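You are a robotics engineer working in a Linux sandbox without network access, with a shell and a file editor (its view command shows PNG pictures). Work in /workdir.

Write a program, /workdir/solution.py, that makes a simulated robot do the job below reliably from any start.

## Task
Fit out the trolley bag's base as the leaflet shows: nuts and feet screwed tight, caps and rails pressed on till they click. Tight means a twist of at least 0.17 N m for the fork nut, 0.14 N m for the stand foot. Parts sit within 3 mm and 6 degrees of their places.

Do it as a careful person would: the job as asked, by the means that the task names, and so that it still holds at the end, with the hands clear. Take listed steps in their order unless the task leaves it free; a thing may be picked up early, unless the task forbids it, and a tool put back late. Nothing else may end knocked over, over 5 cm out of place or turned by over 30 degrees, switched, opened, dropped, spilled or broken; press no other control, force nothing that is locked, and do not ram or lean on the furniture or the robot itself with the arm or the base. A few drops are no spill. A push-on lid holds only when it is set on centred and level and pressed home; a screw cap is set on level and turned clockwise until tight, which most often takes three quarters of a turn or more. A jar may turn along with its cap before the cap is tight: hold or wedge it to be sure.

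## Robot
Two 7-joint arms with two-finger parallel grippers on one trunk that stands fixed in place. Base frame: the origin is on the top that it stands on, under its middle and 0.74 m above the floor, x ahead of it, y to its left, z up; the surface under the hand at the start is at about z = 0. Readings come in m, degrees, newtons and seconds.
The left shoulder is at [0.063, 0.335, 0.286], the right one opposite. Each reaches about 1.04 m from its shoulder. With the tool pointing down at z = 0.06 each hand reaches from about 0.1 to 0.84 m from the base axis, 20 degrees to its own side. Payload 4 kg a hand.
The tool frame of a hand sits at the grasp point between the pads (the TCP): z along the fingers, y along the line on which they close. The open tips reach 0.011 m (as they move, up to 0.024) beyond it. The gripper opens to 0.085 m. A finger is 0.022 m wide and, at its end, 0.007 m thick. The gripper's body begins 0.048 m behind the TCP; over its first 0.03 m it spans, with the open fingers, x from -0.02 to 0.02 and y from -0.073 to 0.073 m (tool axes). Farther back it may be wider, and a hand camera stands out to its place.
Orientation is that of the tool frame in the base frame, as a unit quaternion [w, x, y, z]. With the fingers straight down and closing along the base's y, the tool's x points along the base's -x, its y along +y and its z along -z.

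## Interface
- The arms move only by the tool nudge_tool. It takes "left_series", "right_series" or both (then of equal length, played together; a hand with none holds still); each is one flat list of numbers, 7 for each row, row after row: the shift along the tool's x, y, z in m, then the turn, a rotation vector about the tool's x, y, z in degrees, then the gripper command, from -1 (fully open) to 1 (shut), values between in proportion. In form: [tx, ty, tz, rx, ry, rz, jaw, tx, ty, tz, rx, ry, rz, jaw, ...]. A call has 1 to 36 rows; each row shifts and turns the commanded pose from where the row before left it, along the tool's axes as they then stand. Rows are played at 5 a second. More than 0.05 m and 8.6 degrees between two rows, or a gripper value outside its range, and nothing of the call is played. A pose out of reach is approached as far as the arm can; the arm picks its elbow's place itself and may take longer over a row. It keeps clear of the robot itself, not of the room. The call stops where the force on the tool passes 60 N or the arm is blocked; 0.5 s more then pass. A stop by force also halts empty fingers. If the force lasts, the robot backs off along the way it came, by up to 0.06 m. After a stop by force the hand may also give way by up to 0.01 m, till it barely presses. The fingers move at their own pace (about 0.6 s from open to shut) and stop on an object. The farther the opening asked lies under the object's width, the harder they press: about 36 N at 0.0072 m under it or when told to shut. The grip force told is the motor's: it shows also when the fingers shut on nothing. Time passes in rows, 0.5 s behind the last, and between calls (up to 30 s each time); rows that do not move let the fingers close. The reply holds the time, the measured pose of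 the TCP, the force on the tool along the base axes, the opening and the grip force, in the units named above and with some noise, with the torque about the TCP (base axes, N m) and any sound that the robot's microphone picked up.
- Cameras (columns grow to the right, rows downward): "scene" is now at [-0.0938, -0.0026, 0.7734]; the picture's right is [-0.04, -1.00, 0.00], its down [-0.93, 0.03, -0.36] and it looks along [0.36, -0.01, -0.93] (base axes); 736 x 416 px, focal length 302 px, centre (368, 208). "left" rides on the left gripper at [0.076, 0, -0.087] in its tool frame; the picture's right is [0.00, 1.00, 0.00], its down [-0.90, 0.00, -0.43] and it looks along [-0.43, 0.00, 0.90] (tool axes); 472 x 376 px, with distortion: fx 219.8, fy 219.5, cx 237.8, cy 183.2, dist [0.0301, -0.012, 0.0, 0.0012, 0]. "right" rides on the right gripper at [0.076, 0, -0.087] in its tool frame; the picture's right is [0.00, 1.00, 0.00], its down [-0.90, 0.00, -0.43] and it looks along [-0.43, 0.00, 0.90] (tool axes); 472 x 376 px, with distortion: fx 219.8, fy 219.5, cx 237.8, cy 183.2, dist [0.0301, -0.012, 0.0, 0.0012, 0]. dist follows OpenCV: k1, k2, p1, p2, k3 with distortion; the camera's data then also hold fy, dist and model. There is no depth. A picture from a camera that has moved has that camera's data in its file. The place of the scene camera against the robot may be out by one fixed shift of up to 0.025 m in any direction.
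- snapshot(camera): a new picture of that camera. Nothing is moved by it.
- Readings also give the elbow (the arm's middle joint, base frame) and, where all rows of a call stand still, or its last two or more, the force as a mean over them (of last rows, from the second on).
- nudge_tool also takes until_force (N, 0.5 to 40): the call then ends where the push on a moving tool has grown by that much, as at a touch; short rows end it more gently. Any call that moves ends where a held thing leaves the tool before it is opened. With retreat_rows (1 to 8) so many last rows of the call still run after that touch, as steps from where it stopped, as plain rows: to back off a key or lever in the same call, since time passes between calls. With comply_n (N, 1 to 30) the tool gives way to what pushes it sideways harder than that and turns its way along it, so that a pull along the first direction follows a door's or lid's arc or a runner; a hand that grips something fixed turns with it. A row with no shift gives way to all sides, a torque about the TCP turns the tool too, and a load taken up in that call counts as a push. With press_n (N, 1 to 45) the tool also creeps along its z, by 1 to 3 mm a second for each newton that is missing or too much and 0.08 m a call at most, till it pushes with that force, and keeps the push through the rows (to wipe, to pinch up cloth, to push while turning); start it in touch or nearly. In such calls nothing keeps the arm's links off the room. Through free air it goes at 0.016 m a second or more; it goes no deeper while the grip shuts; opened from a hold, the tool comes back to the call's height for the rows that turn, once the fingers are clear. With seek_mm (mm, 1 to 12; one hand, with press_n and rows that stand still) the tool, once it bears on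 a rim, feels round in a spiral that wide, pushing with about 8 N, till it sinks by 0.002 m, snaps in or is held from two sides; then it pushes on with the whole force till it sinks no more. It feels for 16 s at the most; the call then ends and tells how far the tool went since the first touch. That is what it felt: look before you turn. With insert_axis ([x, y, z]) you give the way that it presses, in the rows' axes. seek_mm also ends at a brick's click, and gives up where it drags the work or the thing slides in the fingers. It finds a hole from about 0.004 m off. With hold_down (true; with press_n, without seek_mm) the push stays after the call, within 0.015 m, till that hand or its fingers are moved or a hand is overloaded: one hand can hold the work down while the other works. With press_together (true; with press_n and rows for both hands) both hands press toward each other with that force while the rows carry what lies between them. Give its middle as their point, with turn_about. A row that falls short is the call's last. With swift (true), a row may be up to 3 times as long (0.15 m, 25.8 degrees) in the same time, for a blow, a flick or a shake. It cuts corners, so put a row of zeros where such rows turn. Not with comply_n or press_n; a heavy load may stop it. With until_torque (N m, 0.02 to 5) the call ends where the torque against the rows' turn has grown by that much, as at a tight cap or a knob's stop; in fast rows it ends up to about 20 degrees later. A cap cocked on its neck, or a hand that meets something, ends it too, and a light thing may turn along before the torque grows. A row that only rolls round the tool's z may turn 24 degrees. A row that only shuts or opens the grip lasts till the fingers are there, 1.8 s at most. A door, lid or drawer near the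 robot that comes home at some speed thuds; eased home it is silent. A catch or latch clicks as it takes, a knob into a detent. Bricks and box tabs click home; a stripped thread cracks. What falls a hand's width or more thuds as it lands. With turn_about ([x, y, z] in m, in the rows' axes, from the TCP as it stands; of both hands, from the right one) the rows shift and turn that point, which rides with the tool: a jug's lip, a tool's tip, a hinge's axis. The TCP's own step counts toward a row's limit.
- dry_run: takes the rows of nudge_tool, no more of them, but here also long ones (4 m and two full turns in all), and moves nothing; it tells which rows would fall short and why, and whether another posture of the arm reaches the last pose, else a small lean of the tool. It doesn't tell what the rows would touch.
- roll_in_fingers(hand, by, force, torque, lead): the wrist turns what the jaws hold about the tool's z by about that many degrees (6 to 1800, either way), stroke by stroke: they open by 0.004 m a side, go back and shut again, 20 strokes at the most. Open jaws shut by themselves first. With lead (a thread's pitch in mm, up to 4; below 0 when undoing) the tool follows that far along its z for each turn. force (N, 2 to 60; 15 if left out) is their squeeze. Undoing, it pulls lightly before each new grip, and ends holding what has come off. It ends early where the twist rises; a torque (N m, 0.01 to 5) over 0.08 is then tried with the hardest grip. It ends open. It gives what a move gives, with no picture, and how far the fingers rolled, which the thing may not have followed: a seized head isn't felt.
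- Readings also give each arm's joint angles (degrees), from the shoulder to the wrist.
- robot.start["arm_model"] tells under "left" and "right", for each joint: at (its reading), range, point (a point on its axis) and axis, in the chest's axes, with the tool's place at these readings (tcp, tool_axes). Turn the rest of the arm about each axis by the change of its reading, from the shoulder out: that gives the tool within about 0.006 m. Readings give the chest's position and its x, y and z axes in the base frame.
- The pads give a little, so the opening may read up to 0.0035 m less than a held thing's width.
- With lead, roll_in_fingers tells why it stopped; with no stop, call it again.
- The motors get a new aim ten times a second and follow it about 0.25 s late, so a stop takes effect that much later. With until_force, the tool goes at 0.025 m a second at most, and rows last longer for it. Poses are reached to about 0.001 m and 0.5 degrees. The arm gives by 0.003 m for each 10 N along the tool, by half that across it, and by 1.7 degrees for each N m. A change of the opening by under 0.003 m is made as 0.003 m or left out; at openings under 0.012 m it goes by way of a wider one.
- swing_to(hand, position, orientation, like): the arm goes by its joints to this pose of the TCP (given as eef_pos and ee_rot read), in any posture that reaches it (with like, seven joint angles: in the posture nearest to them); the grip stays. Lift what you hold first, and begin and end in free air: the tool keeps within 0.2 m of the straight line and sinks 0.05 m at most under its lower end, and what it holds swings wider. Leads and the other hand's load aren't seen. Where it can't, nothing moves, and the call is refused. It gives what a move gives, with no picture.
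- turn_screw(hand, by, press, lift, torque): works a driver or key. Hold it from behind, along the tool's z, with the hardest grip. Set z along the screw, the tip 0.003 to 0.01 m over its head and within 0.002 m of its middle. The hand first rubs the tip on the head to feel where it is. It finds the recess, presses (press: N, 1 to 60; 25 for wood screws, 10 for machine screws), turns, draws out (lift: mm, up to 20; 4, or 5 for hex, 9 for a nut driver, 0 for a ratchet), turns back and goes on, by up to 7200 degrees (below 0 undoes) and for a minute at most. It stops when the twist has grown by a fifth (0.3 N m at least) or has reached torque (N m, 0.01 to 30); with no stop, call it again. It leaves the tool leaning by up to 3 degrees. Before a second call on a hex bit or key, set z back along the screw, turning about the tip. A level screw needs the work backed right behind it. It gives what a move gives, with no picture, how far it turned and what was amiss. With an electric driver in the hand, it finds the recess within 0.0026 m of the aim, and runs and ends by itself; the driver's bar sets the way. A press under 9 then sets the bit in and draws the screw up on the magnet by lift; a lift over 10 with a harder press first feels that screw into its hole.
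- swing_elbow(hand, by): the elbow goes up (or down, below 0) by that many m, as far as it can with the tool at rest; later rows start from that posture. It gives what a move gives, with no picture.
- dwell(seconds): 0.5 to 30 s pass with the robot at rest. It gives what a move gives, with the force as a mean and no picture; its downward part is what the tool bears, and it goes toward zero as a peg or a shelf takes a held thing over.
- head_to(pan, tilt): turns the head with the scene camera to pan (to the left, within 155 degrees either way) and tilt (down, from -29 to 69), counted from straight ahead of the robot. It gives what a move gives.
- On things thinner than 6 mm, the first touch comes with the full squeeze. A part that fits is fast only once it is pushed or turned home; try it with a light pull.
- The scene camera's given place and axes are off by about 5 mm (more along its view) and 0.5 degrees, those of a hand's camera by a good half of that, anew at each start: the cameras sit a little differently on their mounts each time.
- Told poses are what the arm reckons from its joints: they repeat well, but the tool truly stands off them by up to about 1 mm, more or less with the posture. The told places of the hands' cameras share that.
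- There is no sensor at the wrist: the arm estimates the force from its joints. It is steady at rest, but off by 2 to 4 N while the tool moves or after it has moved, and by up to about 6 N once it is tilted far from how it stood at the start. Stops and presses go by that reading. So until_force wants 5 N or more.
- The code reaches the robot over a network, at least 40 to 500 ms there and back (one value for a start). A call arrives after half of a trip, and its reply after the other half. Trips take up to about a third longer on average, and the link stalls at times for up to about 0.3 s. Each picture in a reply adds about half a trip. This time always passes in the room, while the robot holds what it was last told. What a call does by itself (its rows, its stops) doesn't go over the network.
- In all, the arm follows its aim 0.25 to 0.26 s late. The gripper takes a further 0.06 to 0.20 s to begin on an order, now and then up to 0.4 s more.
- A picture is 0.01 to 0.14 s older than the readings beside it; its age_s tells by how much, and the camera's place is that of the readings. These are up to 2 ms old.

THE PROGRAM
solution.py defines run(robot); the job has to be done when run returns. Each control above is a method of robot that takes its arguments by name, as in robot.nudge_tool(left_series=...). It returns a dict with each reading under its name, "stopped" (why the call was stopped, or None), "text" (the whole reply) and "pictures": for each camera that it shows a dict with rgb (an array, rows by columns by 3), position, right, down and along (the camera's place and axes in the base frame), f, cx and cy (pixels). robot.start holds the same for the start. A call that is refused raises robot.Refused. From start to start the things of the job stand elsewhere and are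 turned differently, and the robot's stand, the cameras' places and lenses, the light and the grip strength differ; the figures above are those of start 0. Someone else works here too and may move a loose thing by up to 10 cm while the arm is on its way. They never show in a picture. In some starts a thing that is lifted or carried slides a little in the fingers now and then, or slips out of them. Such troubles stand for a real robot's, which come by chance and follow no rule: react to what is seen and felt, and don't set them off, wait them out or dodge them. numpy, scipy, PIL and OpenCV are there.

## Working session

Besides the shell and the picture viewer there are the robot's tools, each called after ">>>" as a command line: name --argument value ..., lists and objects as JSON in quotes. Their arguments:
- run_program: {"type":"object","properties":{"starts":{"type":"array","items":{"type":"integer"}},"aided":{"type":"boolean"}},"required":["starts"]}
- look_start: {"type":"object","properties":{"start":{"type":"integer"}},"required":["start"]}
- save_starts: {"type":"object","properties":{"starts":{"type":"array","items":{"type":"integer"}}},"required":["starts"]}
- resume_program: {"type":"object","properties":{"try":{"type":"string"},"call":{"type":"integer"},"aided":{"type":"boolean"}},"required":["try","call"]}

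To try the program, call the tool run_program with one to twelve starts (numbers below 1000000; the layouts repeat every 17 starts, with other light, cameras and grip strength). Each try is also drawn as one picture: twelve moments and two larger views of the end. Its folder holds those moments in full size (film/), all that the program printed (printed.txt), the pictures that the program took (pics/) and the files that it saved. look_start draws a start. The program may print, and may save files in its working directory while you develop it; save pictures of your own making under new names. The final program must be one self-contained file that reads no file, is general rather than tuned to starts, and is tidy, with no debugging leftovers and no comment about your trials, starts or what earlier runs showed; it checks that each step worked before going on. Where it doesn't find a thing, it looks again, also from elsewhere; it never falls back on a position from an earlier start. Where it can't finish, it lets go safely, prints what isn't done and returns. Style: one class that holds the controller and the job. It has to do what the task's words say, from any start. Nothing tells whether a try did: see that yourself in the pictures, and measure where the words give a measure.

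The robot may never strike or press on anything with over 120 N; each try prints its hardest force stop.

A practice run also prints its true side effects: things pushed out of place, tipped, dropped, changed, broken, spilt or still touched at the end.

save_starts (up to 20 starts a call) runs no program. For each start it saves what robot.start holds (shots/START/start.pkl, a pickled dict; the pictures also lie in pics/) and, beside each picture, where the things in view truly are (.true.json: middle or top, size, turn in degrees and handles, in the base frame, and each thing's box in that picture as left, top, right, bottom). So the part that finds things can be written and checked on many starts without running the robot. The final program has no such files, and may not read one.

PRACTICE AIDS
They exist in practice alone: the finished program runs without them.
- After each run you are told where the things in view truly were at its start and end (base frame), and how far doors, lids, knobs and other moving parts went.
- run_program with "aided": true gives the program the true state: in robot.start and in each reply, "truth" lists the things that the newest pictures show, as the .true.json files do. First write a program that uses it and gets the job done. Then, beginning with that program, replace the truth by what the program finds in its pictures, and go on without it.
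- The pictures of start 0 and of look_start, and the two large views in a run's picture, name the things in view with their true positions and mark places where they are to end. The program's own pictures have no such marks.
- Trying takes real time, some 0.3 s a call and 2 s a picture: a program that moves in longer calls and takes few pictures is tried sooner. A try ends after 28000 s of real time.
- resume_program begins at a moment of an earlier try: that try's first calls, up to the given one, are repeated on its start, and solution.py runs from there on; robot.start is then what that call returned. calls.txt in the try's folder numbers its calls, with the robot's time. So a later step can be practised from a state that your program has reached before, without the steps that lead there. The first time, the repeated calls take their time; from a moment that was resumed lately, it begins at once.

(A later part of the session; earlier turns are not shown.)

```bash
cd /workdir; cat src/j_fit.py src/z_run.py; cat dev/dbg.py dev/full.py dev/tort.py mk.sh
```

```text
    # ------------------------------------------------------------ taking and setting down

    def take(self, slot, plan):
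        """Looks closely at the part and grips it; returns the plan as it then stands, or None if that came to nothing."""
        hand, near, wide = plan.pick.hand, plan.pick.tool @ shift(z=-APPROACH), max(0.05, plan.pick.opening)
        self.failures.append(plan.pick.tool)
        self.lift(hand)
        self.grip(hand, wide if self.hand_has_room(near, wide, self.obstacles(), 0.005) else plan.pick.opening)
        views = [self.overlook(hand, near, plan.pick.joints)]
        self.study(views)
        if plan.part not in self.parts or not self.hand_has_room(near, self.jaws[hand], self.obstacles(), MM):
            return None
        self.descend(hand, near)
        self.study(views + [self.look(hand)], closely=True)
        plan = self.plan(slot, plan)
        if not plan:
            return None
        self.slide(hand, plan.pick.tool @ shift(z=-APPROACH), opening=plan.pick.opening)
        if self.reach_in(hand, plan.pick.tool):
            missed = (inverse(self.aims[hand]) @ plan.pick.tool)[:3, 3] * (1, 0, 1)
            self.grip(hand, 0)
            if -0.0045 < self.width(hand) - plan.grasp.width < 0.003:
                self.parts.remove(plan.part)
                self.held = Bag(kind=slot.kind, hand=hand, width=plan.grasp.width, in_hand=pose_of(missed) @ inverse(plan.grasp.pose))
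                self.lift(hand)
                self.failures.pop()
                return plan
        plan.part.grain = np.inf
        self.let_go(hand, plan.pick.opening)
        return None

    def reach_in(self, hand, tool, within=0.0015):
        """Feels its way to the pose; returns whether it got there."""
        return any(self.feel(hand, tool) < within for _ in range(2))

    def let_go(self, hand, opening):
        self.held = None
        self.grip(hand, opening)
        self.slide(hand, self.aims[hand] @ shift(z=-APPROACH), 0.015)

    def grasp_held(self):
        return Bag(pose=inverse(self.held.in_hand), width=self.held.width)

    def set_down(self, rests):
        """Sets the held part down in a free place, on the first of the rests that allows it."""
        held, hand = self.held, self.held.hand
        self.lift(hand)
        for _ in range(3):
            for rest in rests:
                if stage := self.staging(held.kind, hand, self.grasp_held(), rest, start=self.joints(hand)):
                    break
            else:
                break
            self.failures.append(stage.tool)
            self.travel(hand, self.raised(hand, stage.tool), stage.joints)
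            planned = held.in_hand
            self.sight_held(self.look(hand))
            distance, angle = apart(planned, held.in_hand)
            if distance < 4 * MM and angle < 8:
                self.descend(hand, moved(stage.tool, Z * 0.025))
                self.reach_in(hand, moved(stage.tool, -Z * 0.002), 0.004)
                return self.leave(rest, stage.opening)
        raise Stuck(f"there is no room to set down the {held.kind.name}")

    def leave(self, rest, opening):
        """Lets go of the held part where it is."""
        held = self.held
        pose = settled(held.kind, rest, self.tool(held.hand) @ held.in_hand, self.pan)
        self.parts.append(Bag(kind=held.kind, pose=pose, rest=rest, cradle=None, share=1, grain=np.inf, visited=False))
        self.suspect(pose[:3, 3])
        self.let_go(held.hand, opening)

    # ------------------------------------------------------------ fitting

    def aim(self, slot, views):
        """The tool's pose that puts the held part into the slot, as these views show the slot."""
        held, pan = self.held, self.sight_pan(slot, views)
        tools = (levelled(pan) if slot.way[2] == 0 else pan) @ slot.pose @ held.kind.twins @ inverse(held.in_hand)
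        tool = min(tools, key=lambda tool: apart(tool, self.tool(held.hand))[1])
        if apart(tool, self.tool(held.hand))[1] > 15 or not self.hand_has_room(tool, held.width, self.obstacles(), -1.5 * MM):
            raise Stuck(f"the {held.kind.name} lies askew between the fingers")
        return tool

    def gauge(self, tool):
        """Touches the held part down on the pan, with the tool turned so, to learn just how it lies between the fingers."""
        held, hand = self.held, self.held.hand
        load = carry(held.in_hand, held.kind.skin)
        for place in sorted(carry(self.pan, GAUGE_PLACES), key=lambda place: np.linalg.norm(place - tool[:3, 3])):
            probe = pose_of(place - Z * (load @ tool[2, :3]).min(), tool[:3, :3])
            if (self.has_room(carry(probe, self.outline(hand)), self.things() + [(STUDS, self.pan)], 0.004)
                    and self.posture(hand, probe, held.width, self.joints(hand), 60)):
                break
        else:
            return
        self.descend(hand, moved(probe, Z * 0.01))
        if self.feel(hand, moved(probe, -Z * 0.005), 0.002) > MM:
            self.note_touchdown()
            self.sight_held(self.look(hand), grounded=True)
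            self.note_touchdown()
        self.lift(hand)

    def note_touchdown(self):
        tool = self.tool(self.held.hand)
        pose = tool @ self.held.in_hand
        self.held.in_hand = inverse(tool) @ moved(pose, Z * (PAN_TOP - carry(pose, self.held.kind.shape.corners)[:, 2].min()))

    def line_up(self, slot, views):
        """Brings the held part before the slot and looks at both; returns the tool's pose for the part's place."""
        hand, level = self.held.hand, slot.way[2] == 0
        if level:
            self.lift(hand)
            self.gauge(self.aim(slot, views))
        if level or len(views) == 1:
            self.descend(hand, moved(self.before(slot, self.aim(slot, views)), -self.way(slot) * 0.003))
        views[1:] = [self.look(hand)]
        if not level:
            self.sight_held(views[1])
        return self.aim(slot, views)

    def mount(self, slot):
        """Brings the held part into the slot, trying round about where it doesn't go in at once, and makes it fast."""
        hand = self.held.hand
        place = self.placing(slot, hand, self.grasp_held(), self.joints(hand), lean_limit=3)
        if not place:
            raise Stuck(f"the {slot.kind.name} can't be brought to its place as it is held")
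        self.failures.append(place.tool)
        views = [self.overlook(hand, self.before(slot, place.tool), place.joints)]
        self.sight_held(views[0])
        spiral = SPIRAL * STRIDES.get(slot.kind, (0.8, 0.8))
        for offsets in spiral[:, None] if slot.kind is AXLE_CAP else (spiral[:4], spiral):
            aim = self.line_up(slot, views)
            self.log("aim", aim[:3, 3] * 1000)  #D
            for offset in offsets:
                goal = moved(aim, offset @ [np.cross(aim[:3, 1], self.way(slot)), aim[:3, 1]])
                self.slide(hand, self.before(slot, goal), 0.01)
                if self.drive_home(slot, hand, goal, views):
                    self.failures.pop()
                    return self.finish(slot, hand, place.opening)
                self.slide(hand, self.before(slot, goal), 0.01)
            if slot.kind is AXLE_CAP:
                self.push_pin_back(slot, hand, aim)
        raise Stuck(f"the {slot.kind.name} doesn't go into its place")

    def drive_home(self, slot, hand, goal, views):
        """Pushes the held part in along its way; returns whether it has caught on."""
        clicks = self.clicks
        short = self.feel(hand, moved(goal, self.way(slot) * 0.002), 0.003) - 0.002
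        self.log("short", short)  #D
        if short > slot.caught:
            return False
        if slot.kind is NUT and self.held and short < 0.004:
            self.held.in_hand = self.turned_over(180)
            raise Stuck("the fork nut is upside down and finds no thread")
        if slot.kind in (RAIL, HANDLE_CAP):
            for force in (13, 19, 27):
                if self.clicks == clicks:
                    self.press(hand, force)
            return self.clicks > clicks
        if slot.kind is AXLE_CAP:
            pin = slot.hosts[0]
            pushed_out = self.standoff(pin, self.sight_pan(pin, views), [self.look(hand)])
            self.log("pushed", pushed_out)  #D
            pin.done = pushed_out is not None and pushed_out < 0.0058
            return pin.done
        return True

    def push_pin_back(self, slot, hand, goal):
        """Pushes the axle pin, which the held cap has driven out, home again with the cap's back."""
        outside = moved(goal, self.way(slot) * 0.098)
        if not (self.has_room(carry(outside, self.outline(hand)), self.obstacles(), 0.004)
                and self.posture(hand, outside, self.held.width, self.joints(hand), 60)):
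            raise Stuck("the axle cap has driven the pin out")
        self.lift(hand)
        self.descend(hand, outside)
        self.feel(hand, moved(goal, self.way(slot) * 0.065), 0.004)
        self.slide(hand, outside)
        slot.hosts[0].done = True

    def screw(self, slot, hand):
        """Turns the part till it is tight; returns whether it got so. A leaning hand only starts the thread."""
        self.held = None
        for angle in [1080] * 5 if lean_of(self.aims[hand]) < 2.5 else [270]:
            reply = self.call("roll_in_fingers", hand=hand, by=angle, force=15, torque=TIGHT[slot.kind], lead=1.0)
            self.aims[hand] = self.tool(hand)
            if reply["stopped"]:
                return "twist" in reply["stopped"]
        return False

    def come_to(self, slot, accesses):
        """Takes the best of the accesses to a mounted part, as far as a close look; returns it with the pan's pose and the views."""
        accesses = [access for access in accesses if access]
        if not accesses:
            raise Stuck(f"no hand gets at the {slot.kind.name}")
        access = min(accesses, key=lambda access: access.cost + 3 * (other_hand(access.hand) not in self.parked))
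        hand, on_pan = access.hand, inverse(self.pan) @ access.tool
        self.failures.append(access.tool)
        self.lift(hand)
        self.grip(hand, access.opening)
        views = [self.overlook(hand, access.tool @ shift(z=-APPROACH), access.joints)]
        self.descend(hand, self.sight_pan(slot, views) @ on_pan @ shift(z=-APPROACH))
        views.append(self.look(hand))
        pan = self.sight_pan(slot, views)
        access.tool = pan @ on_pan
        return access, pan, views

    def squeeze(self, slot):
        """Snaps the axle cap on by pinching it against the pin's head; the opening tells whether it is on."""
        axle = self.pan @ shift(0.062, slot.side * 0.106, 0.035)
        options = [(abs(pitch) / 8, axle @ pointing_down(yaw, pitch) @ shift(z=-0.01)) for yaw in (0, 180) for pitch in (0, 20, -20)]
        access, _, _ = self.come_to(slot, [self.access(hand, options, 0.078, self.obstacles(), start=self.joints(hand))
                                           for hand in HANDS])
        hand, clicks = access.hand, self.clicks
        self.slide(hand, access.tool @ shift(z=-APPROACH))
        if self.reach_in(hand, access.tool):
            for opening in (0.072, 0.061, 0.055):
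                if self.clicks == clicks:
                    self.grip(hand, opening)
        span = self.width(hand)
        slot.done = self.clicks > clicks or abs(span - 0.0688) < 0.001
        self.log("confirm", span, slot.done)  #D
        self.let_go(hand, OPEN)
        if span < 0.066:
            self.miss(slot, [self.look(hand)])

    def finish(self, slot, hand, opening):
        """Makes the part fast where it needs more than a push, lets go and sees that it sits in its place."""
        slot.filled = True
        fast = slot.kind not in TIGHT or self.screw(slot, hand)
        slot.idle_runs += not fast
        self.let_go(hand, opening)
        if slot.kind is AXLE_CAP:
            self.squeeze(slot)
        else:
            self.confirm(slot, hand, fast)

    def confirm(self, slot, hand, fast):
        views = [self.look(hand)]
        gap = self.standoff(slot, self.sight_pan(slot, views), views)
        self.log("confirm", gap, fast)  #D
        slot.done = fast and gap is not None and gap < 0.004
        if gap is None:
            self.miss(slot, views)

    def miss(self, slot, views):
        """Notes that the slot's part isn't in it after all, and looks for it."""
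        slot.filled = slot.done = False
        self.suspect(carry(self.pan, slot.pose[:3, 3]))
        self.study(views)

    def pull_off(self, slot, hand, in_hand):
        """Tries the gripped part with a light pull, and keeps it in the hand if it comes."""
        slot.idle_runs = 0
        if self.feel(hand, self.before(slot, self.aims[hand])) < 0.003:
            slot.filled = False
            self.held = Bag(kind=slot.kind, hand=hand, width=self.width(hand), in_hand=in_hand)
            raise Stuck(f"the {slot.kind.name} finds no thread")

    def refit(self, slot):
        """Takes hold of a part that is in its slot but not home, and drives it home; one that never gets tight comes off."""
        if slot.kind is AXLE_CAP:
            return self.squeeze(slot)
        grasps = [grasp for grasp in slot.kind.grasps if grasp.cost == 0]
        access, pan, views = self.come_to(slot, [self.placing(slot, hand, grasp, self.joints(hand))
                                                 for hand in HANDS for grasp in grasps])
        hand, gap = access.hand, self.standoff(slot, pan, views)
        if gap is None:
            return self.miss(slot, views)
        tool = moved(access.tool, -self.way(slot) * gap)
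        self.slide(hand, tool @ shift(z=-APPROACH))
        if self.reach_in(hand, tool):
            self.grip(hand, 0)
            if slot.idle_runs > 1 and self.width(hand) > 0.01:
                self.pull_off(slot, hand, inverse(access.tool) @ pan @ slot.pose)
            if self.drive_home(slot, hand, access.tool, views) or gap < MM:
                return self.finish(slot, hand, access.opening)
        self.let_go(hand, access.opening)

    # ------------------------------------------------------------ the job

    def attempt(self, slot):
        if slot.filled:
            return self.refit(slot)
        self.search(slot.kind, 5 * (slot.tries % 4 == 0))
        plan = self.plan(slot)
        if not plan:
            known = any(part.kind is slot.kind for part in self.parts)
            self.forget(slot.kind)
            raise Stuck(f"no {slot.kind.name} can be taken" if known else f"no {slot.kind.name} is to be found")
        plan = self.take(slot, plan)
        if plan and plan.rest is None:
            self.mount(slot)
        elif plan:
            self.set_down([plan.rest])

    def make_safe(self):
        """Sets down what is held and draws the hands back from the work."""
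        with contextlib.suppress(Stuck):
            if self.held:
                self.set_down(self.held.kind.rests)
        with contextlib.suppress(Stuck):
            if held := self.held:
                tool = self.tool(held.hand)
                self.feel(held.hand, moved(tool, -Z * carry(tool, self.outline(held.hand))[:, 2].min()))
                self.leave(held.kind.rests[0], min(OPEN, held.width + 0.012))
        for hand in HANDS:
            with contextlib.suppress(Stuck):
                if not self.held and self.tool(hand)[2, 3] < TRAVEL_HEIGHT:
                    self.let_go(hand, min(OPEN, self.width(hand) + 0.008))

    def next_slot(self):
        return next((slot for slot in self.slots if not slot.done and slot.tries < 20 and all(host.done for host in slot.hosts)), None)

    def run(self):
        troubles = {}
        try:
            self.survey()
            while slot := self.next_slot():
                slot.tries += 1
                try:
                    self.attempt(slot)
                except Stuck as trouble:
                    self.log("trouble", trouble)  #D
                    troubles[slot] = trouble
                    self.make_safe()
        except Stuck as trouble:
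            print("Stopped:", trouble)
        for hand in HANDS:
            with contextlib.suppress(Stuck):
                self.park(hand)
        for slot in self.slots:
            if not slot.done:
                side = "" if slot.kind.count == 1 else " on the left" if slot.side > 0 else " on the right"
                print(f"Not done: the {slot.kind.name}{side}; {troubles.get(slot, 'it is not fast in its place')}.")
        if all(slot.done for slot in self.slots):
            print("All parts are fitted.")


def run(robot):
    Fitter(robot).run()


# ================================================================ debugging layer
import pickle, time, traceback, sys, os
np.set_printoptions(precision=2, suppress=True, linewidth=200)
cv2.setNumThreads(1)
NAME = {k.name: k for k in KINDS}; NAME['trolley wheel'] = WHEEL
def mm(v): return (np.asarray(v) * 1000).round(1)
def mid(p): return carry(p.pose, p.kind.shape.middle)
def desc(p): return f"{p.kind.name}{(mid(p)*1000).round().astype(int)}z{p.pose[2,2]:.2f} s{getattr(p,'score',0):.0f} e{p.share:.2f} g{p.grain*1000:.1f}"
def sname(s): return s.kind.name + ' ' + 'LR'[s.side < 0]
class Pick(pickle.Pickler):
    def persistent_id(s, o):
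        if isinstance(o, Bag):
            for k in KINDS:
                if o is k: return ('kind', k.name)
            return ('bag', id(o), vars(o)) if False else None
        return None
    def reducer_override(s, o):
        if isinstance(o, Bag): return dict, (), None, None, iter([('__bag__', 1)] + list(vars(o).items()))
        return NotImplemented
class Unpick(pickle.Unpickler):
    def persistent_load(s, pid): return NAME[pid[1]]
def rebag(o, memo):
    if id(o) in memo: return memo[id(o)]
    if isinstance(o, dict):
        if '__bag__' in o:
            b = memo[id(o)] = Bag()
            for k, v in o.items():
                if k != '__bag__': setattr(b, k, rebag(v, memo))
            return b
        return {k: rebag(v, memo) for k, v in o.items()}
    if isinstance(o, list): return [rebag(v, memo) for v in o]
    return o
def load_state(path): return rebag(Unpick(open(path, 'rb')).load(), {})
class Dbg(Fitter):
    SKIP = ('robot', 'out', 'tape', 'truth', 'quiet')
    def __init__(s, robot, state=None, quiet=False):
        s.quiet = quiet; s.out = sys.stdout if quiet else open('log.txt', 'w', buffering=1); s.tape = None if quiet else open('tape.pkl', 'wb'); s.truth = []
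        if state:
            vars(s).update(load_state(state)); s.robot = robot
            s.state.update({k: v for k, v in robot.start.items() if k != 'pictures'})
            s.survey = lambda: None
            if not hasattr(s, 'aims'): s.aims = {h: s.tool(h) for h in HANDS}
        else:
            s.n = 0; super().__init__(robot)
            if s.tape: pickle.dump(robot.start, open('start.pkl', 'wb'))
    def dump(s):
        if s.quiet: return
        d = {k: v for k, v in vars(s).items() if k not in s.SKIP and not callable(v)}
        d['state'] = {k: v for k, v in s.state.items() if k != 'pictures'}
        Pick(open(f'state_{s.n}.pkl', 'wb')).dump(d)
    def log(s, *a): print(f"   [{s.n}]", *[f'{x:.4f}' if isinstance(x, float) else x for x in a], file=s.out)
    def call(s, control, **a):
        robot = s.robot
        class Tap:
            Refused = robot.Refused
            def __getattr__(_, name):
                def go(**k):
                    t0 = s.state['time_s']
                    try: r = getattr(robot, name)(**k)
                    except robot.Refused as e:
                        s.log('REFUSED', name, str(e)[:200])
                        if s.tape: pickle.dump((s.n, name, k, str(e)), s.tape); s.tape.flush()
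                        raise
                    s.n += 1; s.note(name, k, r, t0); return r
                return go
        s.robot = Tap()
        try: return super().call(control, **a)
        finally: s.robot = robot
    def note(s, name, k, r, t0):
        if s.tape:
            pics = {c: {**p, 'rgb': cv2.imencode('.png', np.asarray(p['rgb']))[1]} for c, p in r.get('pictures', {}).items()}
            pickle.dump((s.n, name, k, {**r, 'pictures': pics}), s.tape); s.tape.flush()
        if 'truth' in r: s.truth = r['truth']
        h = k.get('hand') or ('left' if 'left_series' in k else 'right' if 'right_series' in k else None)
        extra = {a: b for a, b in k.items() if a not in ('hand', 'left_series', 'right_series', 'position', 'orientation', 'like')}
        line = f"{s.n} t{r.get('time_s', 0):.0f} {name} {extra or ''}"
        if h and h + '_eef_pos' in r:
            T = pose_of(r[h + '_eef_pos'], Rotation.from_quat(np.roll(r[h + '_ee_rot'], -1)).as_matrix())
            line += f" {h[0]}{mm(T[:3,3])} l{lean_of(T):.0f} y{heading(T[:3,1]):.0f} w{r[h+'_gripper_width']*1000:.1f} F{np.round(r[h+'_force']).astype(int)}"
            if name == 'swing_to': line += f" dq{np.abs(np.array(r[h+'_joint angles'])-s.joints(h)).max():.0f} off{np.abs(np.array(r[h+'_joint angles'])-k['like']).max():.0f}"
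        if s.held and 'truth' in r and h == s.held.hand and h + '_eef_pos' in r:
            c = [t for t in s.truth if NAME.get(t['name']) is s.held.kind]; p = carry(T @ s.held.in_hand, s.held.kind.shape.middle)
            if c: t = min(c, key=lambda t: np.linalg.norm(t['centre'] - p)); line += f" H{mm((t['centre'] - p) @ T[:3,:3])}t{t['tilt']}"
        line += ''.join(' ' + l.upper() for l in r.get('text', '').split('\n') if l.startswith('heard'))
        if r.get('stopped'): line += ' STOP ' + r['stopped'].replace('the force on the tool changed by as much as was asked', 'touch')[:170]
        if name == 'roll_in_fingers': line += ' // ' + ' '.join(l for l in r['text'].split('\n') if 'roll' in l)[:200]
        print(line, file=s.out)
    def true_near(s, kind, p):
        c = [t for t in s.truth if NAME.get(t['name']) is kind]
        if not c: return ''
        t = min(c, key=lambda t: np.linalg.norm(t['centre'] - p))
        return f"true-est {mm(t['centre'] - p)} yaw{t['yaw']} tilt{t['tilt']}"
    def survey(s):
        super().survey(); s.log('PAN', mm(s.pan[:3, 3]), heading(s.pan[:3, 0]), 'cpu', time.process_time())
        for p in s.parts: s.log('  part', desc(p))
    def attempt(s, slot):
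        slot.tries -= 1; s.dump(); slot.tries += 1
        print(f"=== [{s.n}] t{s.state['time_s']:.0f} cpu{time.process_time():.0f} {sname(slot)} try {slot.tries}", file=s.out)
        super().attempt(slot)
    def plan(s, slot, earlier=None):
        p = super().plan(slot, earlier)
        s.log('again' if earlier else 'plan', p and f"{p.pick.hand} {desc(p.part)} cost{p.cost:.1f} lean{lean_of(p.pick.tool):.0f} w{p.grasp.width*1000:.0f} open{p.pick.opening*1000:.0f} rest {p.rest}")
        return p
    def study(s, views, closely=False):
        old = list(s.parts); super().study(views, closely)
        for p in old:
            if p not in s.parts: s.log('  -', desc(p))
        for p in s.parts:
            if p not in old and old: s.log('  +', desc(p), s.true_near(p.kind, mid(p)))
    def take(s, slot, plan):
        ok = super().take(slot, plan); s.log('take', bool(ok)); return ok
    def sight_held(s, view, grounded=False):
        h = s.held; old = h.in_hand; super().sight_held(view, grounded); p = h.in_hand
        s.log('  held' if apart(old, p)[0] < .002 and apart(old, p)[1] < 2.5 else '  SLID', mm(twist_between(old, p)[:3]), np.degrees(twist_between(old, p)[3:]), s.true_near(h.kind, carry(s.tool(h.hand) @ p, h.kind.shape.middle)))
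    def sight_pan(s, slot, views):
        old = s.pan; p = super().sight_pan(slot, views)
        s.log('  pan', mm(p[:3, 3]), np.degrees(rotation_vector(p))); return p
    def confirm(s, slot, *a):
        super().confirm(slot, *a); s.log('DONE' if slot.done else 'NOT DONE', sname(slot), s.true_near(slot.kind, carry(s.pan @ slot.pose, slot.kind.shape.middle)))
def guarded(f, job):
    try: job()
    except Exception: f.log(traceback.format_exc()); print(traceback.format_exc()[-120:])
    f.log('END cpu', time.process_time()); print(f"t{f.state['time_s']:.0f} cpu{time.process_time():.0f}")
class Run(Dbg):
    def next_slot(s):
        if os.path.exists('/workdir/stop') or s.state['time_s'] > LIMIT: return None
        for x in s.slots:
            if x.tries >= TRIES: x.tries = 99
        return super().next_slot()
LIMIT, TRIES = 3300, 10
def run(robot):
    f = Run(robot); import builtins; P = builtins.print; globals()['print'] = lambda *a, **k: P(*a, **{'file': f.out, **k})
    guarded(f, f.run); P(''.join('+' if x.done else '-' for x in f.slots), round(f.state['time_s']))
class Tort(Dbg):
    spare = None
    def off_limits(s, part): return s.spare is not None and np.linalg.norm((mid(part) - s.spare)[:2]) < 0.015
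    def plan_direct(s, slot, part, hand, near): return [] if s.off_limits(part) else super().plan_direct(slot, part, hand, near)
    def plan_staged(s, part, hand, rest, near): return [] if s.off_limits(part) else super().plan_staged(part, hand, rest, near)
    def mount(s, slot):
        h = s.held; hand = h.hand; s.lift(hand); s.sight_held(s.look(hand)); P = s.tool(hand) @ h.in_hand
        s.log('READY', sname(slot), 'tries', slot.tries, f't{s.state["time_s"] - s.t0:.0f}', f'believed tilt {angle_between(P[:3, 2], Z):.0f}', s.true_near(h.kind, carry(P, h.kind.shape.middle)))
        s.score.append(slot.tries); slot.tries = 0; s.ready = True
        twins = [mid(p) for p in s.parts if p.kind is h.kind]; s.spare = twins[0] if twins else None
        s.drops -= 1
        if s.drops < 0: return s.set_down(h.kind.rests)
        for _ in range(300):
            place = carry(s.pan, (s.rng.uniform(-0.1, 0.17), s.rng.uniform(-0.3, 0.3), 0)); place[2] = ground_under(s.pan, [place])[0]
            rail = h.kind is RAIL
            tool = pose_of(place) @ pointing_down(s.rng.uniform(0, 360)) @ turn(X if rail else turn(Z, s.rng.uniform(0, 360))[:3, 0], s.rng.uniform(*(52, 62) if rail else (0, 60)))
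            tool = s.raised(hand, tool, place[2] + s.rng.uniform(0.03, 0.05 if rail else 0.1))
            reach = s.hand_has_room(tool, 0.06, s.obstacles(), 0.015) and s.posture(hand, tool, 0.06, s.joints(hand))
            if reach and reach.cost < 9 and s.posture(hand, s.raised(hand, tool), 0.06, reach.joints, 60): break
        s.travel(hand, tool, reach.joints); s.held = None; s.grip(hand, min(OPEN, h.width + 0.025)); s.suspect(tool[:3, 3]); s.log('DROPPED', mm(tool[:3, 3])); s.t0 = s.state['time_s']
    def job(s):
        n = int(np.asarray(s.robot.start['pictures']['scene']['rgb']).sum())
        s.rng = np.random.default_rng(n); s.score = []; s.survey()
        rest = [FORK, WHEEL, PIN, AXLE_CAP, FOOT, HANDLE, HANDLE_CAP]; s.rng.shuffle(rest)
        for kind in [RAIL, NUT] + rest:
            slot = next(x for x in s.slots if x.kind is kind); s.drops = 2 if kind in (RAIL, NUT) else 1; s.spare = None; s.t0 = s.state['time_s']
            while s.drops >= 0:
                if os.path.exists('/workdir/stop') or s.state['time_s'] > LIMIT: return
                slot.tries += 1
                if slot.tries > 8: s.log('GAVE UP', sname(slot)); s.score.append(99); break
                try: s.attempt(slot)
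                except Stuck as t: s.log('trouble', t); s.make_safe()
LIMIT = 1400
def run(robot):
    f = Tort(robot); guarded(f, f.job); print(f.score)
#!/bin/sh
# mk.sh [eN]: the program alone, or with the debugging layer and an experiment behind it
if [ -z "$1" ]; then cat src/[a-z]_*.py | grep -v '#D$' > solution.py; else cat src/[a-y]_*.py dev/armconst.py dev/dbg.py dev/$1.py > solution.py; fi
```

```bash
cd /workdir; ls; ls -d tries/020* 2>/dev/null | head -20; python3 bad.py 020 2>&1 | cut -c1-200 | head -150
```

```text
bad.py
bench.sh
data
dev
ed.py
lay.py
lg.sh
mk.sh
mont.py
ms.py
pics
runs
shots
solution.py
src
src_020
start0
tab.py
tb.py
ts.py
v
020_start20
   fork nut R: [91]l8 stage STOP T:slipped out of the fin [104]l23 stage notake [108]l8 stage [125]l s7 c0
   stand foot R: [341]l48 stage refused refused T:finds no clear way refused refused refused refused [360]l23 stage notake [364]l48 stage refused refused T:finds no clear way refused refused refused r
   skid rail R: [510]l7 stage [531]l notake [536]l15 stage [556]l15 stage refused refused refused [583]l notake [590]l7 stage refused refused refused refused refused refused refused refused refused [6
020_start21
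   wheel fork R: [45]l notake [58]l notake [62]l s1 c0
   fork nut R: [125]l30 stage refused [145]l s7 c0
   axle pin R: [234]l notake [237]l16 slid s44 s44 s44 s44 s45 s44 s44 s45 s44 s45 s44 s45 s45 s45 s44 s44 T:doesn't go into its pl [324]l7 notake [328]l s-0 c-0
   skid rail R: [516]noplan T:no skid rail can be ta [518]l s2 snap c0
020_start25
   stand foot R: [320]noplan T:no stand foot can be t [320]noplan T:no stand foot can be t [324]noplan T:no stand foot can be t [327]l51 stage notake [336]l34 stage slid [354]r40 stage refused [375]r 
   handle cap R: [488]l notake [492]l45 stage slid [512]l s1 snap c0
020_start26
   fork nut R: [90]r30 stage refused refused refused refused refused [111]r notake [117]r21 stage [136]r s15 s-1 c-1!fast NO [169]s-1 c-1!fast NO [188]s-1 c-1!fast NO [207]s6 c-1!fast NO [226]s-1 c0!f
020_start27
   wheel R: [153]l s40 s-0 c0
   stand foot R: [322]r notake [329]r s5 c0
   grab handle L: [399]r12 stage notake [404]r12 stage [421]r s0 c-0
   handle cap R: [483]r15 stage notake [491]noplan T:no handle cap can be t [493]r15 stage notake [504]noplan T:no handle cap can be t [511]r8 stage notake [515]noplan T:no handle cap can be t [515]no
020_start28
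   wheel fork R: [46]r15 STOP T:slipped out of the fin [64]r stage [81]r s1 c-0
   fork nut R: [144]r30 stage thud T:slipped out of the fin [156]l11 stage s6 c0
   stand foot R: [385]l30 stage notake [389]l30 stage [406]l s6 c1
   skid rail R: [450]noplan T:no skid rail can be ta [452]l10 s1 snap c-0
020_start29
   wheel fork R: [45]l T:doesn't get down to it [71]l s1 c0
   fork nut R: [116]r notake [121]l30 stage refused slid [149]l notake [153]l s6 c0
   wheel L: [193]l s41 s0 c0
   axle pin L: [235]l s15 s47 s-1 c0
   stand foot R: [406]r15 stage T:finds no clear way [420]r15 stage T:finds no clear way [434]r15 stage T:finds no clear way [448]r15 stage [469]r s5 c0
   skid rail R: [514]l4 stage [534]l stage notake [539]l stage notake [545]refused refused noplan T:no skid rail can be ta [556]l s2 snap c0
020_start30
   skid rail R: [378]l s9 s9 s9 s9 s9 s9 s9 s8 s9 s9 s9 s9 s9 s9 s9 s9 T:doesn't go into its pl [453]l s8 s8 s8 s8 s7 s7 s7 s7 s7 s7 s7 s7 s7 s7 s7 s7 T:doesn't go into its pl [527]l notake [533]r8 st
020_start31
   wheel fork L: [25]l notake [32]l notake [36]l s0 c0
   wheel fork R: [56]l s18 s15 s11 s11 s8 s8 s7 s8 s7 s7 s8 s7 s8 s8 s7 s8 T:doesn't go into its pl [130]l notake [134]l s-1 c-0
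   fork nut R: [177]l38 notake [184]l45 stage [204]l notake [208]l45 stage refused [238]l s7 c0
   axle cap L: [351]l s-0 s-2 snap c69
   grab handle L: [552]r s13 s14 s-0 c0
020_start32
   fork nut R: [91]r15 stage STOP T:slipped out of the fin [103]r16 slid s16 s15 s15 s15 s15 s15 s15 s4 STOP c-1!fast NO [150]s-1 STOP c-1!fast NO [169]s-2 c-1!fast NO [188]s-2 c8!fast NO [207]s9 STOP
020_start33
   fork nut L: [67]l49 slid s6 STOP c0!fast NO [90]s1 c0
   fork nut R: [105]l43 stage notake [112]l30 stage notake [126]l30 stage notake [133]l25 stage notake [145]noplan T:no fork nut can be tak [147]l45 stage notake [158]noplan T:no fork nut can be tak [
   wheel R: [204]l s40 s-0 c-0
   handle cap R: [563]r15 stage [590]r notake [594]r s1 snap c0
```

```bash
cd /workdir; cat ed.py lg.sh bench.sh dev/replay.py dev/pall.sh; ls dev; cat dev/q2.py dev/q5.py
```

```text
def sub(name, *pairs):
    import glob
    p = glob.glob(f'/workdir/src/{name}_*.py')[0] if len(name) == 1 else '/workdir/' + name
    s = open(p).read()
    for a, b in zip(pairs[::2], pairs[1::2]):
        assert s.count(a) == 1, (name, s.count(a), a)
        s = s.replace(a, b)
    open(p, 'w').write(s)
def between(name, start, end, new):
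    import glob
    p = glob.glob(f'/workdir/src/{name}_*.py')[0] if len(name) == 1 else '/workdir/' + name
    s = open(p).read(); assert s.count(start) == 1, (s.count(start), start)
    i = s.index(start); j = s.index(end, i + len(start)) if end else len(s)
    open(p, 'w').write(s[:i] + new + s[j:])
#!/bin/sh
# lg.sh run [from [to]]: the log in short; with a range of calls, in full
if [ -z "$2" ]; then grep -E '===|plan|take F|short|trouble|DONE|HEARD|REFUSED|pushed|SLID|Error|END|STOP [^s]|STOP stopped[^:]*: [^t]' runs/$1/log.txt | sed -E 's/ s[0-9]+ e/ e/; s/^ +//' | cut -c1-${W:-150}
else awk -v a=$2 -v b=${3:-99999} '{n=$0; gsub(/^[ =]*\[?/,"",n); n=n+0; if(n>=a&&n<=b)print}' runs/$1/log.txt | grep -v ' snapshot ' | sed -E 's/nudge_tool//; s/^ +//; s/; the commanded pose.*//; s/stopped in row/row/; s/ \((left|right) hand\)//' | cut -c1-${W:-170}; fi
#!/bin/sh
export OMP_NUM_THREADS=1 OPENBLAS_NUM_THREADS=1
D=${D:-data/a.pkl,data/b.pkl}
python3 dev/q3.py $D data/f0.pkl 0/2 $1 & python3 dev/q3.py $D data/f1.pkl 1/2 $1; wait; python3 dev/q4.py $2 | tr -d "'"
"""exec this: f=replay(run, n) gives a Dbg at state n whose robot answers from the tape."""
import sys,pickle,glob,json,os
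src=''.join(open(f).read() for f in sorted(glob.glob('/workdir/src/[a-y]_*.py')))+open('/workdir/dev/dbg.py').read()
exec(compile(src,'core','exec'))
from PIL import Image
def tape(run):
    f=open(f'/workdir/runs/{run}/tape.pkl','rb'); out=[]
    try:
        while True: out.append(pickle.load(f))
    except Exception: return out
class End(Exception): pass
class Tape:
    class Refused(Exception): pass
    def __init__(s,run,n,until=None):
        s.t=[e for e in tape(run) if e[0]>n or (e[0]==n and isinstance(e[3],str))]; s.until=until
        s.start={} if n else pickle.load(open(f'/workdir/runs/{run}/start.pkl','rb'))
    def __getattr__(s,name):
        def go(**k):
            if not s.t: raise End('tape ends')
            n,nm,kk,r=s.t.pop(0)
            if s.until and n>s.until: raise End(n)
            if nm!=name: raise End(f'diverged at {n}: {name} against {nm}')
            if isinstance(r,str): raise s.Refused(r)
            return {**r,'pictures':{c:{**p,'rgb':cv2.imdecode(p['rgb'],-1)} for c,p in r['pictures'].items()}}
        return go
def replay(run,n,until=None,cls=None):
    return (cls or Dbg)(Tape(run,n,until),f'/workdir/runs/{run}/state_{n}.pkl' if n else None,quiet=True)
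def states(run): return sorted(int(f.split('_')[-1][:-4]) for f in glob.glob(f'/workdir/runs/{run}/state_*.pkl'))
def view_at(f,run,n,look=True,T=None):
    """The picture of call n as f would take it, with the readings of that moment."""
    T=T or tape(run)
    for m,nm,k,r in T:
        if m<n and not isinstance(r,str): f.state.update(r)
        if m==n and not isinstance(r,str):
            old=f.robot; f.robot=Tape.__new__(Tape); f.robot.t=[(m,nm,k,r)]; f.robot.until=None; f.n=n-1
            v=(f.look if look else f.shoot)(k['camera']); f.robot=old; v.rgb=v.image.astype(np.uint8); return v
def overlay(v,items,scale=4,pad=12,size=None,gamma=0.7,others=(),frame=None):
    E=[seen_edges(s,p,v,others) for s,p in items]
    allp=np.vstack([project(v,carry(p,s.corners)) for s,p in (frame or items)])
    lo=np.maximum(allp.min(0)-pad,0).astype(int); hi=np.minimum(allp.max(0)+pad,v.image.shape[1::-1]).astype(int)
    if size: scale=size/max(hi-lo)
    crop=(255*(v.image[lo[1]:hi[1],lo[0]:hi[0]]/255.)**gamma).astype(np.uint8)
    im=cv2.resize(crop,None,fx=scale,fy=scale,interpolation=cv2.INTER_CUBIC)
    for k,e in enumerate(E):
        for q,o in zip(e.pixels,e.outline):
            a=(q-lo+0.5)*scale-0.5
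            cv2.circle(im,tuple(np.round(a).astype(int)),1,[(0,255,0),(0,255,255),(255,255,0),(255,0,255)][k%4],-1)
    return im
def tile(ims,cols,out='/workdir/v/a.png'):
    w=max(i.shape[1] for i in ims);h=max(i.shape[0] for i in ims)
    M=np.zeros((h*((len(ims)+cols-1)//cols),w*cols,3),np.uint8)
    for k,i in enumerate(ims): M[(k//cols)*h:(k//cols)*h+i.shape[0],(k%cols)*w:(k%cols)*w+i.shape[1]]=i
    Image.fromarray(M).save(out)
export OMP_NUM_THREADS=1 OPENBLAS_NUM_THREADS=1
(timeout 550 python3 dev/p1.py $1 > /tmp/pa.txt 2>&1 &  timeout 550 python3 dev/p1.py $2 > /tmp/pb.txt 2>&1; wait); cat /tmp/pa.txt /tmp/pb.txt | python3 -c "
import sys,re
for l in sys.stdin:
    p=l.strip().split(' | ')
    print(p[0][:6], ' | '.join(re.sub(r'STAGE\[.*\]| m16| tip0','',x) for x in p if 'STAGE' in x or '!!' in x or x=='sq' or (m:=re.search(r' c(\d+)',x)) and int(m[1])>9) if len(p)>1 else l)"
armconst.py
base.py
cam.py
dbg.py
e1.py
e10.py
e11.py
e12.py
e12a.py
e12b.py
e2.py
e3.py
e4.py
e5.py
e6.py
e7.py
e8.py
e9.py
full.py
k1.py
lab.py
m1.py
m10.py
m11.py
m12.py
m13.py
m14.py
m15.py
m16.py
m17.py
m2.py
m3.py
m4.py
m5.py
m6.py
m7.py
m8.py
m9.py
mkviews.py
mock.py
n1.py
n2.py
n3.py
n4.py
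p1.py
p2.py
p3.py
p4.py
pall.sh
pp.py
q1.py
q2.py
q3.py
q4.py
q5.py
q6.py
q7.py
r1.py
r2.py
r3.py
r4.py
r5.py
r6.py
replay.py
s1.py
s2.py
s3.py
t1.py
t2.py
tort.py
v1.py
v10.py
v2.py
v3.py
v4.py
v5.py
v6.py
v7.py
v8.py
v9.py
vis.py
"""collect samples of loose parts in close views: q2.py out.pkl runs..."""
exec(open('/workdir/dev/replay.py').read())
import io,random,collections
random.seed(1); out=[]; count=collections.Counter()
for run in sys.argv[2:]:
    T=tape(run); S=states(run); snaps=[]; now={}
    for n,name,k,r in T:
        if isinstance(r,str): continue
        now={**now,**r}
        if name=='snapshot' and 'truth' in r: snaps.append((n,k['camera'],now))
    prev=None; f=None; fs=None
    for n,cam,r in snaps:
        if cam=='scene' or not S or n<=S[0]: prev=None; continue
        st=max(s for s in S if s<n); p=r['pictures'][cam]; eye=np.array(p['position'])
        holding=r[cam+'_gripper_force']>8
        for t in r['truth']:
            kind=NAME.get(t['name']); c=np.array(t['centre'])
            if not kind or holding or np.linalg.norm(c-eye)>.22: continue
            if fs!=st: f=replay(run,st); f.out=io.StringIO(); fs=st; f.held=None
            local=carry(inverse(f.pan),c)
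            if any(s.kind is kind and np.linalg.norm(carry(s.pose,kind.shape.middle)-local)<.012 for s in f.slots): continue
            if any(k is kind and np.linalg.norm(carry(q,kind.shape.middle)-local)<.008 for k,q in CRADLES): continue
            d=c-eye; x,y,z=d@np.array(p['right']),d@np.array(p['down']),d@np.array(p['along'])
            if abs(x/z)>.45 or not -.75<y/z<.15: continue
            key=(kind.name,'up' if t['tilt']<4 else 'lean' if t['tilt']<25 else 'tilt' if t['tilt']<70 else 'side' if t['tilt']<120 else 'flip')
            two=prev and n-prev[0]<=4 and prev[1]==cam and any(u['name']==t['name'] and np.linalg.norm(u['centre']-c)<.002 for u in prev[2]['truth'])
            if key[1]=='up' and random.random()>(.5 if kind in (NUT,HANDLE_CAP,RAIL) else .15)*(1 if two else .4): continue
            if kind in (WHEEL,PIN,AXLE_CAP) and random.random()>.5: continue
            V=[]
            for m in ([prev[0]] if two else [])+[n]:
                v=view_at(f,run,m,look=False,T=T); v.image=cv2.imencode('.png',v.image.astype(np.uint8))[1]; del v.rgb; v.hands=[(round(f.width(h)/MM),f.tool(h)) for h in HANDS]; V.append(vars(v))
            things=[(q.kind.name,q.pose) for q in f.parts if np.linalg.norm((mid(q)-c)[:2])>.02]+[(s.kind.name,f.pan@s.pose) for s in f.slots if s.filled]
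            out.append(dict(run=run,n=n,key=key,truth=t,views=V,pan=f.pan,things=things)); count[key+(len(V),)]+=1
        prev=(n,cam,r)
pickle.dump(out,open(sys.argv[1],'wb')); print(len(out),sorted(count.items()))
import sys; ids=[int(a) for a in sys.argv[2:]]; D=sys.argv[1]; __name__='x'
exec(open('/workdir/dev/q3.py').read()); exec(open('/workdir/dev/q4.py').read())
S=[s for d in D.split(',') for s in pickle.load(open(d,'rb'))]; ims=[]
for j in ids:
    s=S[j]; r=next(r for r in R if r['j']==j); f,V=unpack(s); b=max(r['fits'],key=lambda t:t['score']); k=NAME[s['truth']['name']]
    fr=[(k.shape,pose_of(s['truth']['centre'])@pose_of(-k.shape.middle)),(NAME[b['kind']].shape,b['pose'])]
    for v in (V[0],V[-1]):
        im=overlay(v,[(NAME[b['kind']].shape,b['pose'])],size=230,frame=fr); cv2.putText(im,str(j),(3,14),0,.5,(255,255,0),1); ims.append(im)
    ims.append(overlay(V[-1],[],size=230,frame=fr))
tile(ims,6)
```

```bash
cd /workdir; cat dev/q3.py dev/q4.py tb.py | head -90; grep -c noplan /dev/null; for r in runs/021_*; do grep -H -B3 -A0 'trouble no .* can be taken' $r/log.txt | grep '===' | sed 's/runs.//; s/.log.txt.=== //' | awk '{printf "%s %s %s %s; ", $1,$4,$5,$6} END {print ""}'; done
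```

```text
"""q3.py data out part/parts: all final fits of each sample"""
exec(open('/workdir/dev/replay.py').read())
def unpack(s):
    V=[]
    for d in s['views']:
        v=Bag(**d); v.image=cv2.imdecode(v.image,-1).astype(np.float32); v.hands=[(hand_model(w).shape,t) for w,t in v.hands]; read_colours(v,s['pan']); V.append(v)
    f=Fitter.__new__(Fitter); f.pan=s['pan']; f.parts=[Bag(kind=NAME[k],pose=p) for k,p in s['things']]; f.slots=[]
    return f,V
def wide(views,place,pan,others,kinds,reach):
    place=np.r_[place[:2],ground_under(pan,[place])]
    ranked=sorted(screen(views,place,kinds,reach),key=lambda e:-e[0])
    rough=[examine(kind,pose,views,pan,others,rest,slack=kind.shape.radius/6+.002,rounds=1) for score,kind,rest,pose in ranked[:30] if score>.55*ranked[0][0]>0]
    for r,e in zip(rough,ranked): r.screen=e[0]/ranked[0][0]
    rough.sort(key=lambda f:-f.score); out=[]
    for k,r in enumerate(rough):
        if any(o.kind is r.kind and min(apart(o.start,r.pose@t)[1] for t in r.kind.twins)<15 and apart(o.start,r.pose)[0]<.003 for o in out): continue
        fit=examine(r.kind,r.pose,views,pan,others,r.rest,slack=.003); fit.start=r.pose; fit.rank=k; fit.rough=r.score/rough[0].score; fit.screen=r.screen; out.append(fit)
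        if len(out)>=14: break
    return out
if __name__=='__main__':
    exec(os.environ.get('X',''))
    i,k=map(int,sys.argv[3].split('/')); out=[]
    S=[s for d in sys.argv[1].split(',') for s in pickle.load(open(d,'rb'))]
    for j,s in list(enumerate(S))[i::k]:
        f,V=unpack(s); c=np.array(s['truth']['centre']); rng=np.random.default_rng(j); place=c+np.r_[rng.normal(0,.003,2),0]
        shown,others=f.showing(V,place+0.01*np.array([0*X,X,-X,Y,-Y]))
        if not shown or (len(sys.argv)>4 and not any(a in s['key'][0] for a in sys.argv[4].split(','))): continue
        fits=identify(shown,place,f.pan,others,KINDS,.016)
        out.append(dict(j=j,run=s['run'],n=s['n'],key=s['key'],truth=s['truth'],nv=len(shown),grain=[pixel_size(v,c) for v in shown],
            fits=[dict(kind=t.kind.name,pose=t.pose,mid=mid(t),rest=t.rest,default=t.rest is None or t.rest@t.kind.rests[0]>.99,**{a:getattr(t,a,0) for a in('cover','area','agreed','length','share','score','rank','cradle')}) for t in fits]))
    pickle.dump(out,open(sys.argv[2],'wb'))
import pickle,numpy as np,collections,sys,glob
R=[r for f in sorted(glob.glob('/workdir/data/f[0-9]*.pkl')) for r in pickle.load(open(f,'rb'))]
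def tilt(t): return np.degrees(np.arccos(np.clip(t['pose'][2,2],-1,1)))
def good(r,t):
    T=r['truth']; return t['kind'] in T['name'] and abs(tilt(t)-T['tilt'])<14 and np.linalg.norm(t['mid']-T['centre'])<.0045
def d(t): return f"{t['kind'][-6:]} t{tilt(t):.0f} c{t['cover']:.0f}/{t['area']:.0f} e{t['share']:.2f} L{t['length']:.0f} r{t['rank']}"
def ev(score,show=False):
    bad=collections.Counter(); none=0
    for r in R:
        if not r['fits']: continue
        b=max(r['fits'],key=lambda t:score(t,r)); G=[t for t in r['fits'] if good(r,t)]
        if not good(r,b):
            if G: bad[r['key']]+=1
            else: none+=1
            if show: print(r['j'],r['run'],r['n'],r['key'],r['truth']['tilt'],r['nv'],np.round(np.array(r['grain'])*1000,1),'GOT',d(b),f"{np.linalg.norm(b['mid']-r['truth']['centre'])*1000:.0f}mm",'TRUE',G and d(max(G,key=lambda t:score(t,r))))
    return sum(bad.values()),none,dict(bad)
if __name__=='__main__':
    print(len(R),ev(lambda t,r:t['score'],len(sys.argv)>1))
    M=[]
    for r in R:
        G=[t['score'] for t in r['fits'] if good(r,t)]; B=[t['score'] for t in r['fits'] if not(t['kind'] in r['truth']['name'] and abs(tilt(t)-r['truth']['tilt'])<25)]
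        if G and B: M.append((max(G)-max(B))/max(G))
    print('margins',np.percentile(M,[2,5,10,25,50]).round(2))
"""tb.py runprefix [min tries]: torture episodes"""
import sys,glob,re
least=int(sys.argv[2]) if len(sys.argv)>2 else 4
for d in sorted(glob.glob(f'/workdir/runs/{sys.argv[1]}*'),key=lambda d:int(d.split('start')[1])):
    L=open(d+'/log.txt').read(); ep=[]
    for blk in L.split('=== ')[1:]:
        m=re.match(r'\[(\d+)\] t(\d+) cpu\d+ (.*) . try',blk); ev=[]; end=None
        for l in blk.split('\n')[1:]:
            if p:=re.search(r'plan (l|r)\w+ .*\]z(\S+) .* e(\S+) g.*lean(\d+) w(\d+) .*rest (.*)',l): ev.append(f'z{float(p[2]):.1f}'+p[1]+(p[4] if int(p[4])>3 else '')+('' if p[6]=='None' else '>'+','.join(f'{float(x):.0f}' for x in p[6].strip('[] ').split())).replace('-0','0'))
            elif 'plan None' in l: ev.append('noplan')
            elif 'take False' in l: ev.append('notake')
            elif (p:=re.search(r'trouble (.*)',l)) and 'can be taken' not in l: ev.append('T:'+re.sub(r'^the \w+ \w+ ','',p[1])[:18])
            elif 'SLID' in l: ev.append('slid')
            elif 'Error' in l: ev.append(l[:60])
            elif p:=re.search(r'READY.*believed tilt (\d+) .*tilt(\d+)',l):
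                end='ok' if abs(int(p[1])-int(p[2]))<12 or m[3] in('wheel',) else f'WRONG {p[1]}/{p[2]}'
            elif 'READY' in l: end='ok'
            elif 'GAVE' in l: end='GAVE UP'
        ep.append(f'[{m[1]}]'+' '.join(ev))
        if end:
            if len(ep)>=least or end!='ok': print(d.split('start')[1],m[3],end,' '.join(ep))
            ep=[]
0

021_start12[262] axle pin L; 
021_start13[390] axle pin L; 
021_start16[504] axle pin L; 021_start16[589] grab handle L; 
021_start2[72] skid rail L; 021_start2[100] skid rail L; 021_start2[351] axle cap L; 021_start2[474] axle pin L; 
021_start20[578] axle pin L; 


021_start33[564] grab handle L; 
021_start5[64] skid rail L; 021_start5[404] wheel L try; 021_start5[458] grab handle L; 
021_start6[646] grab handle L; 
021_start8[287] wheel fork L; 021_start8[304] wheel fork L; 
```

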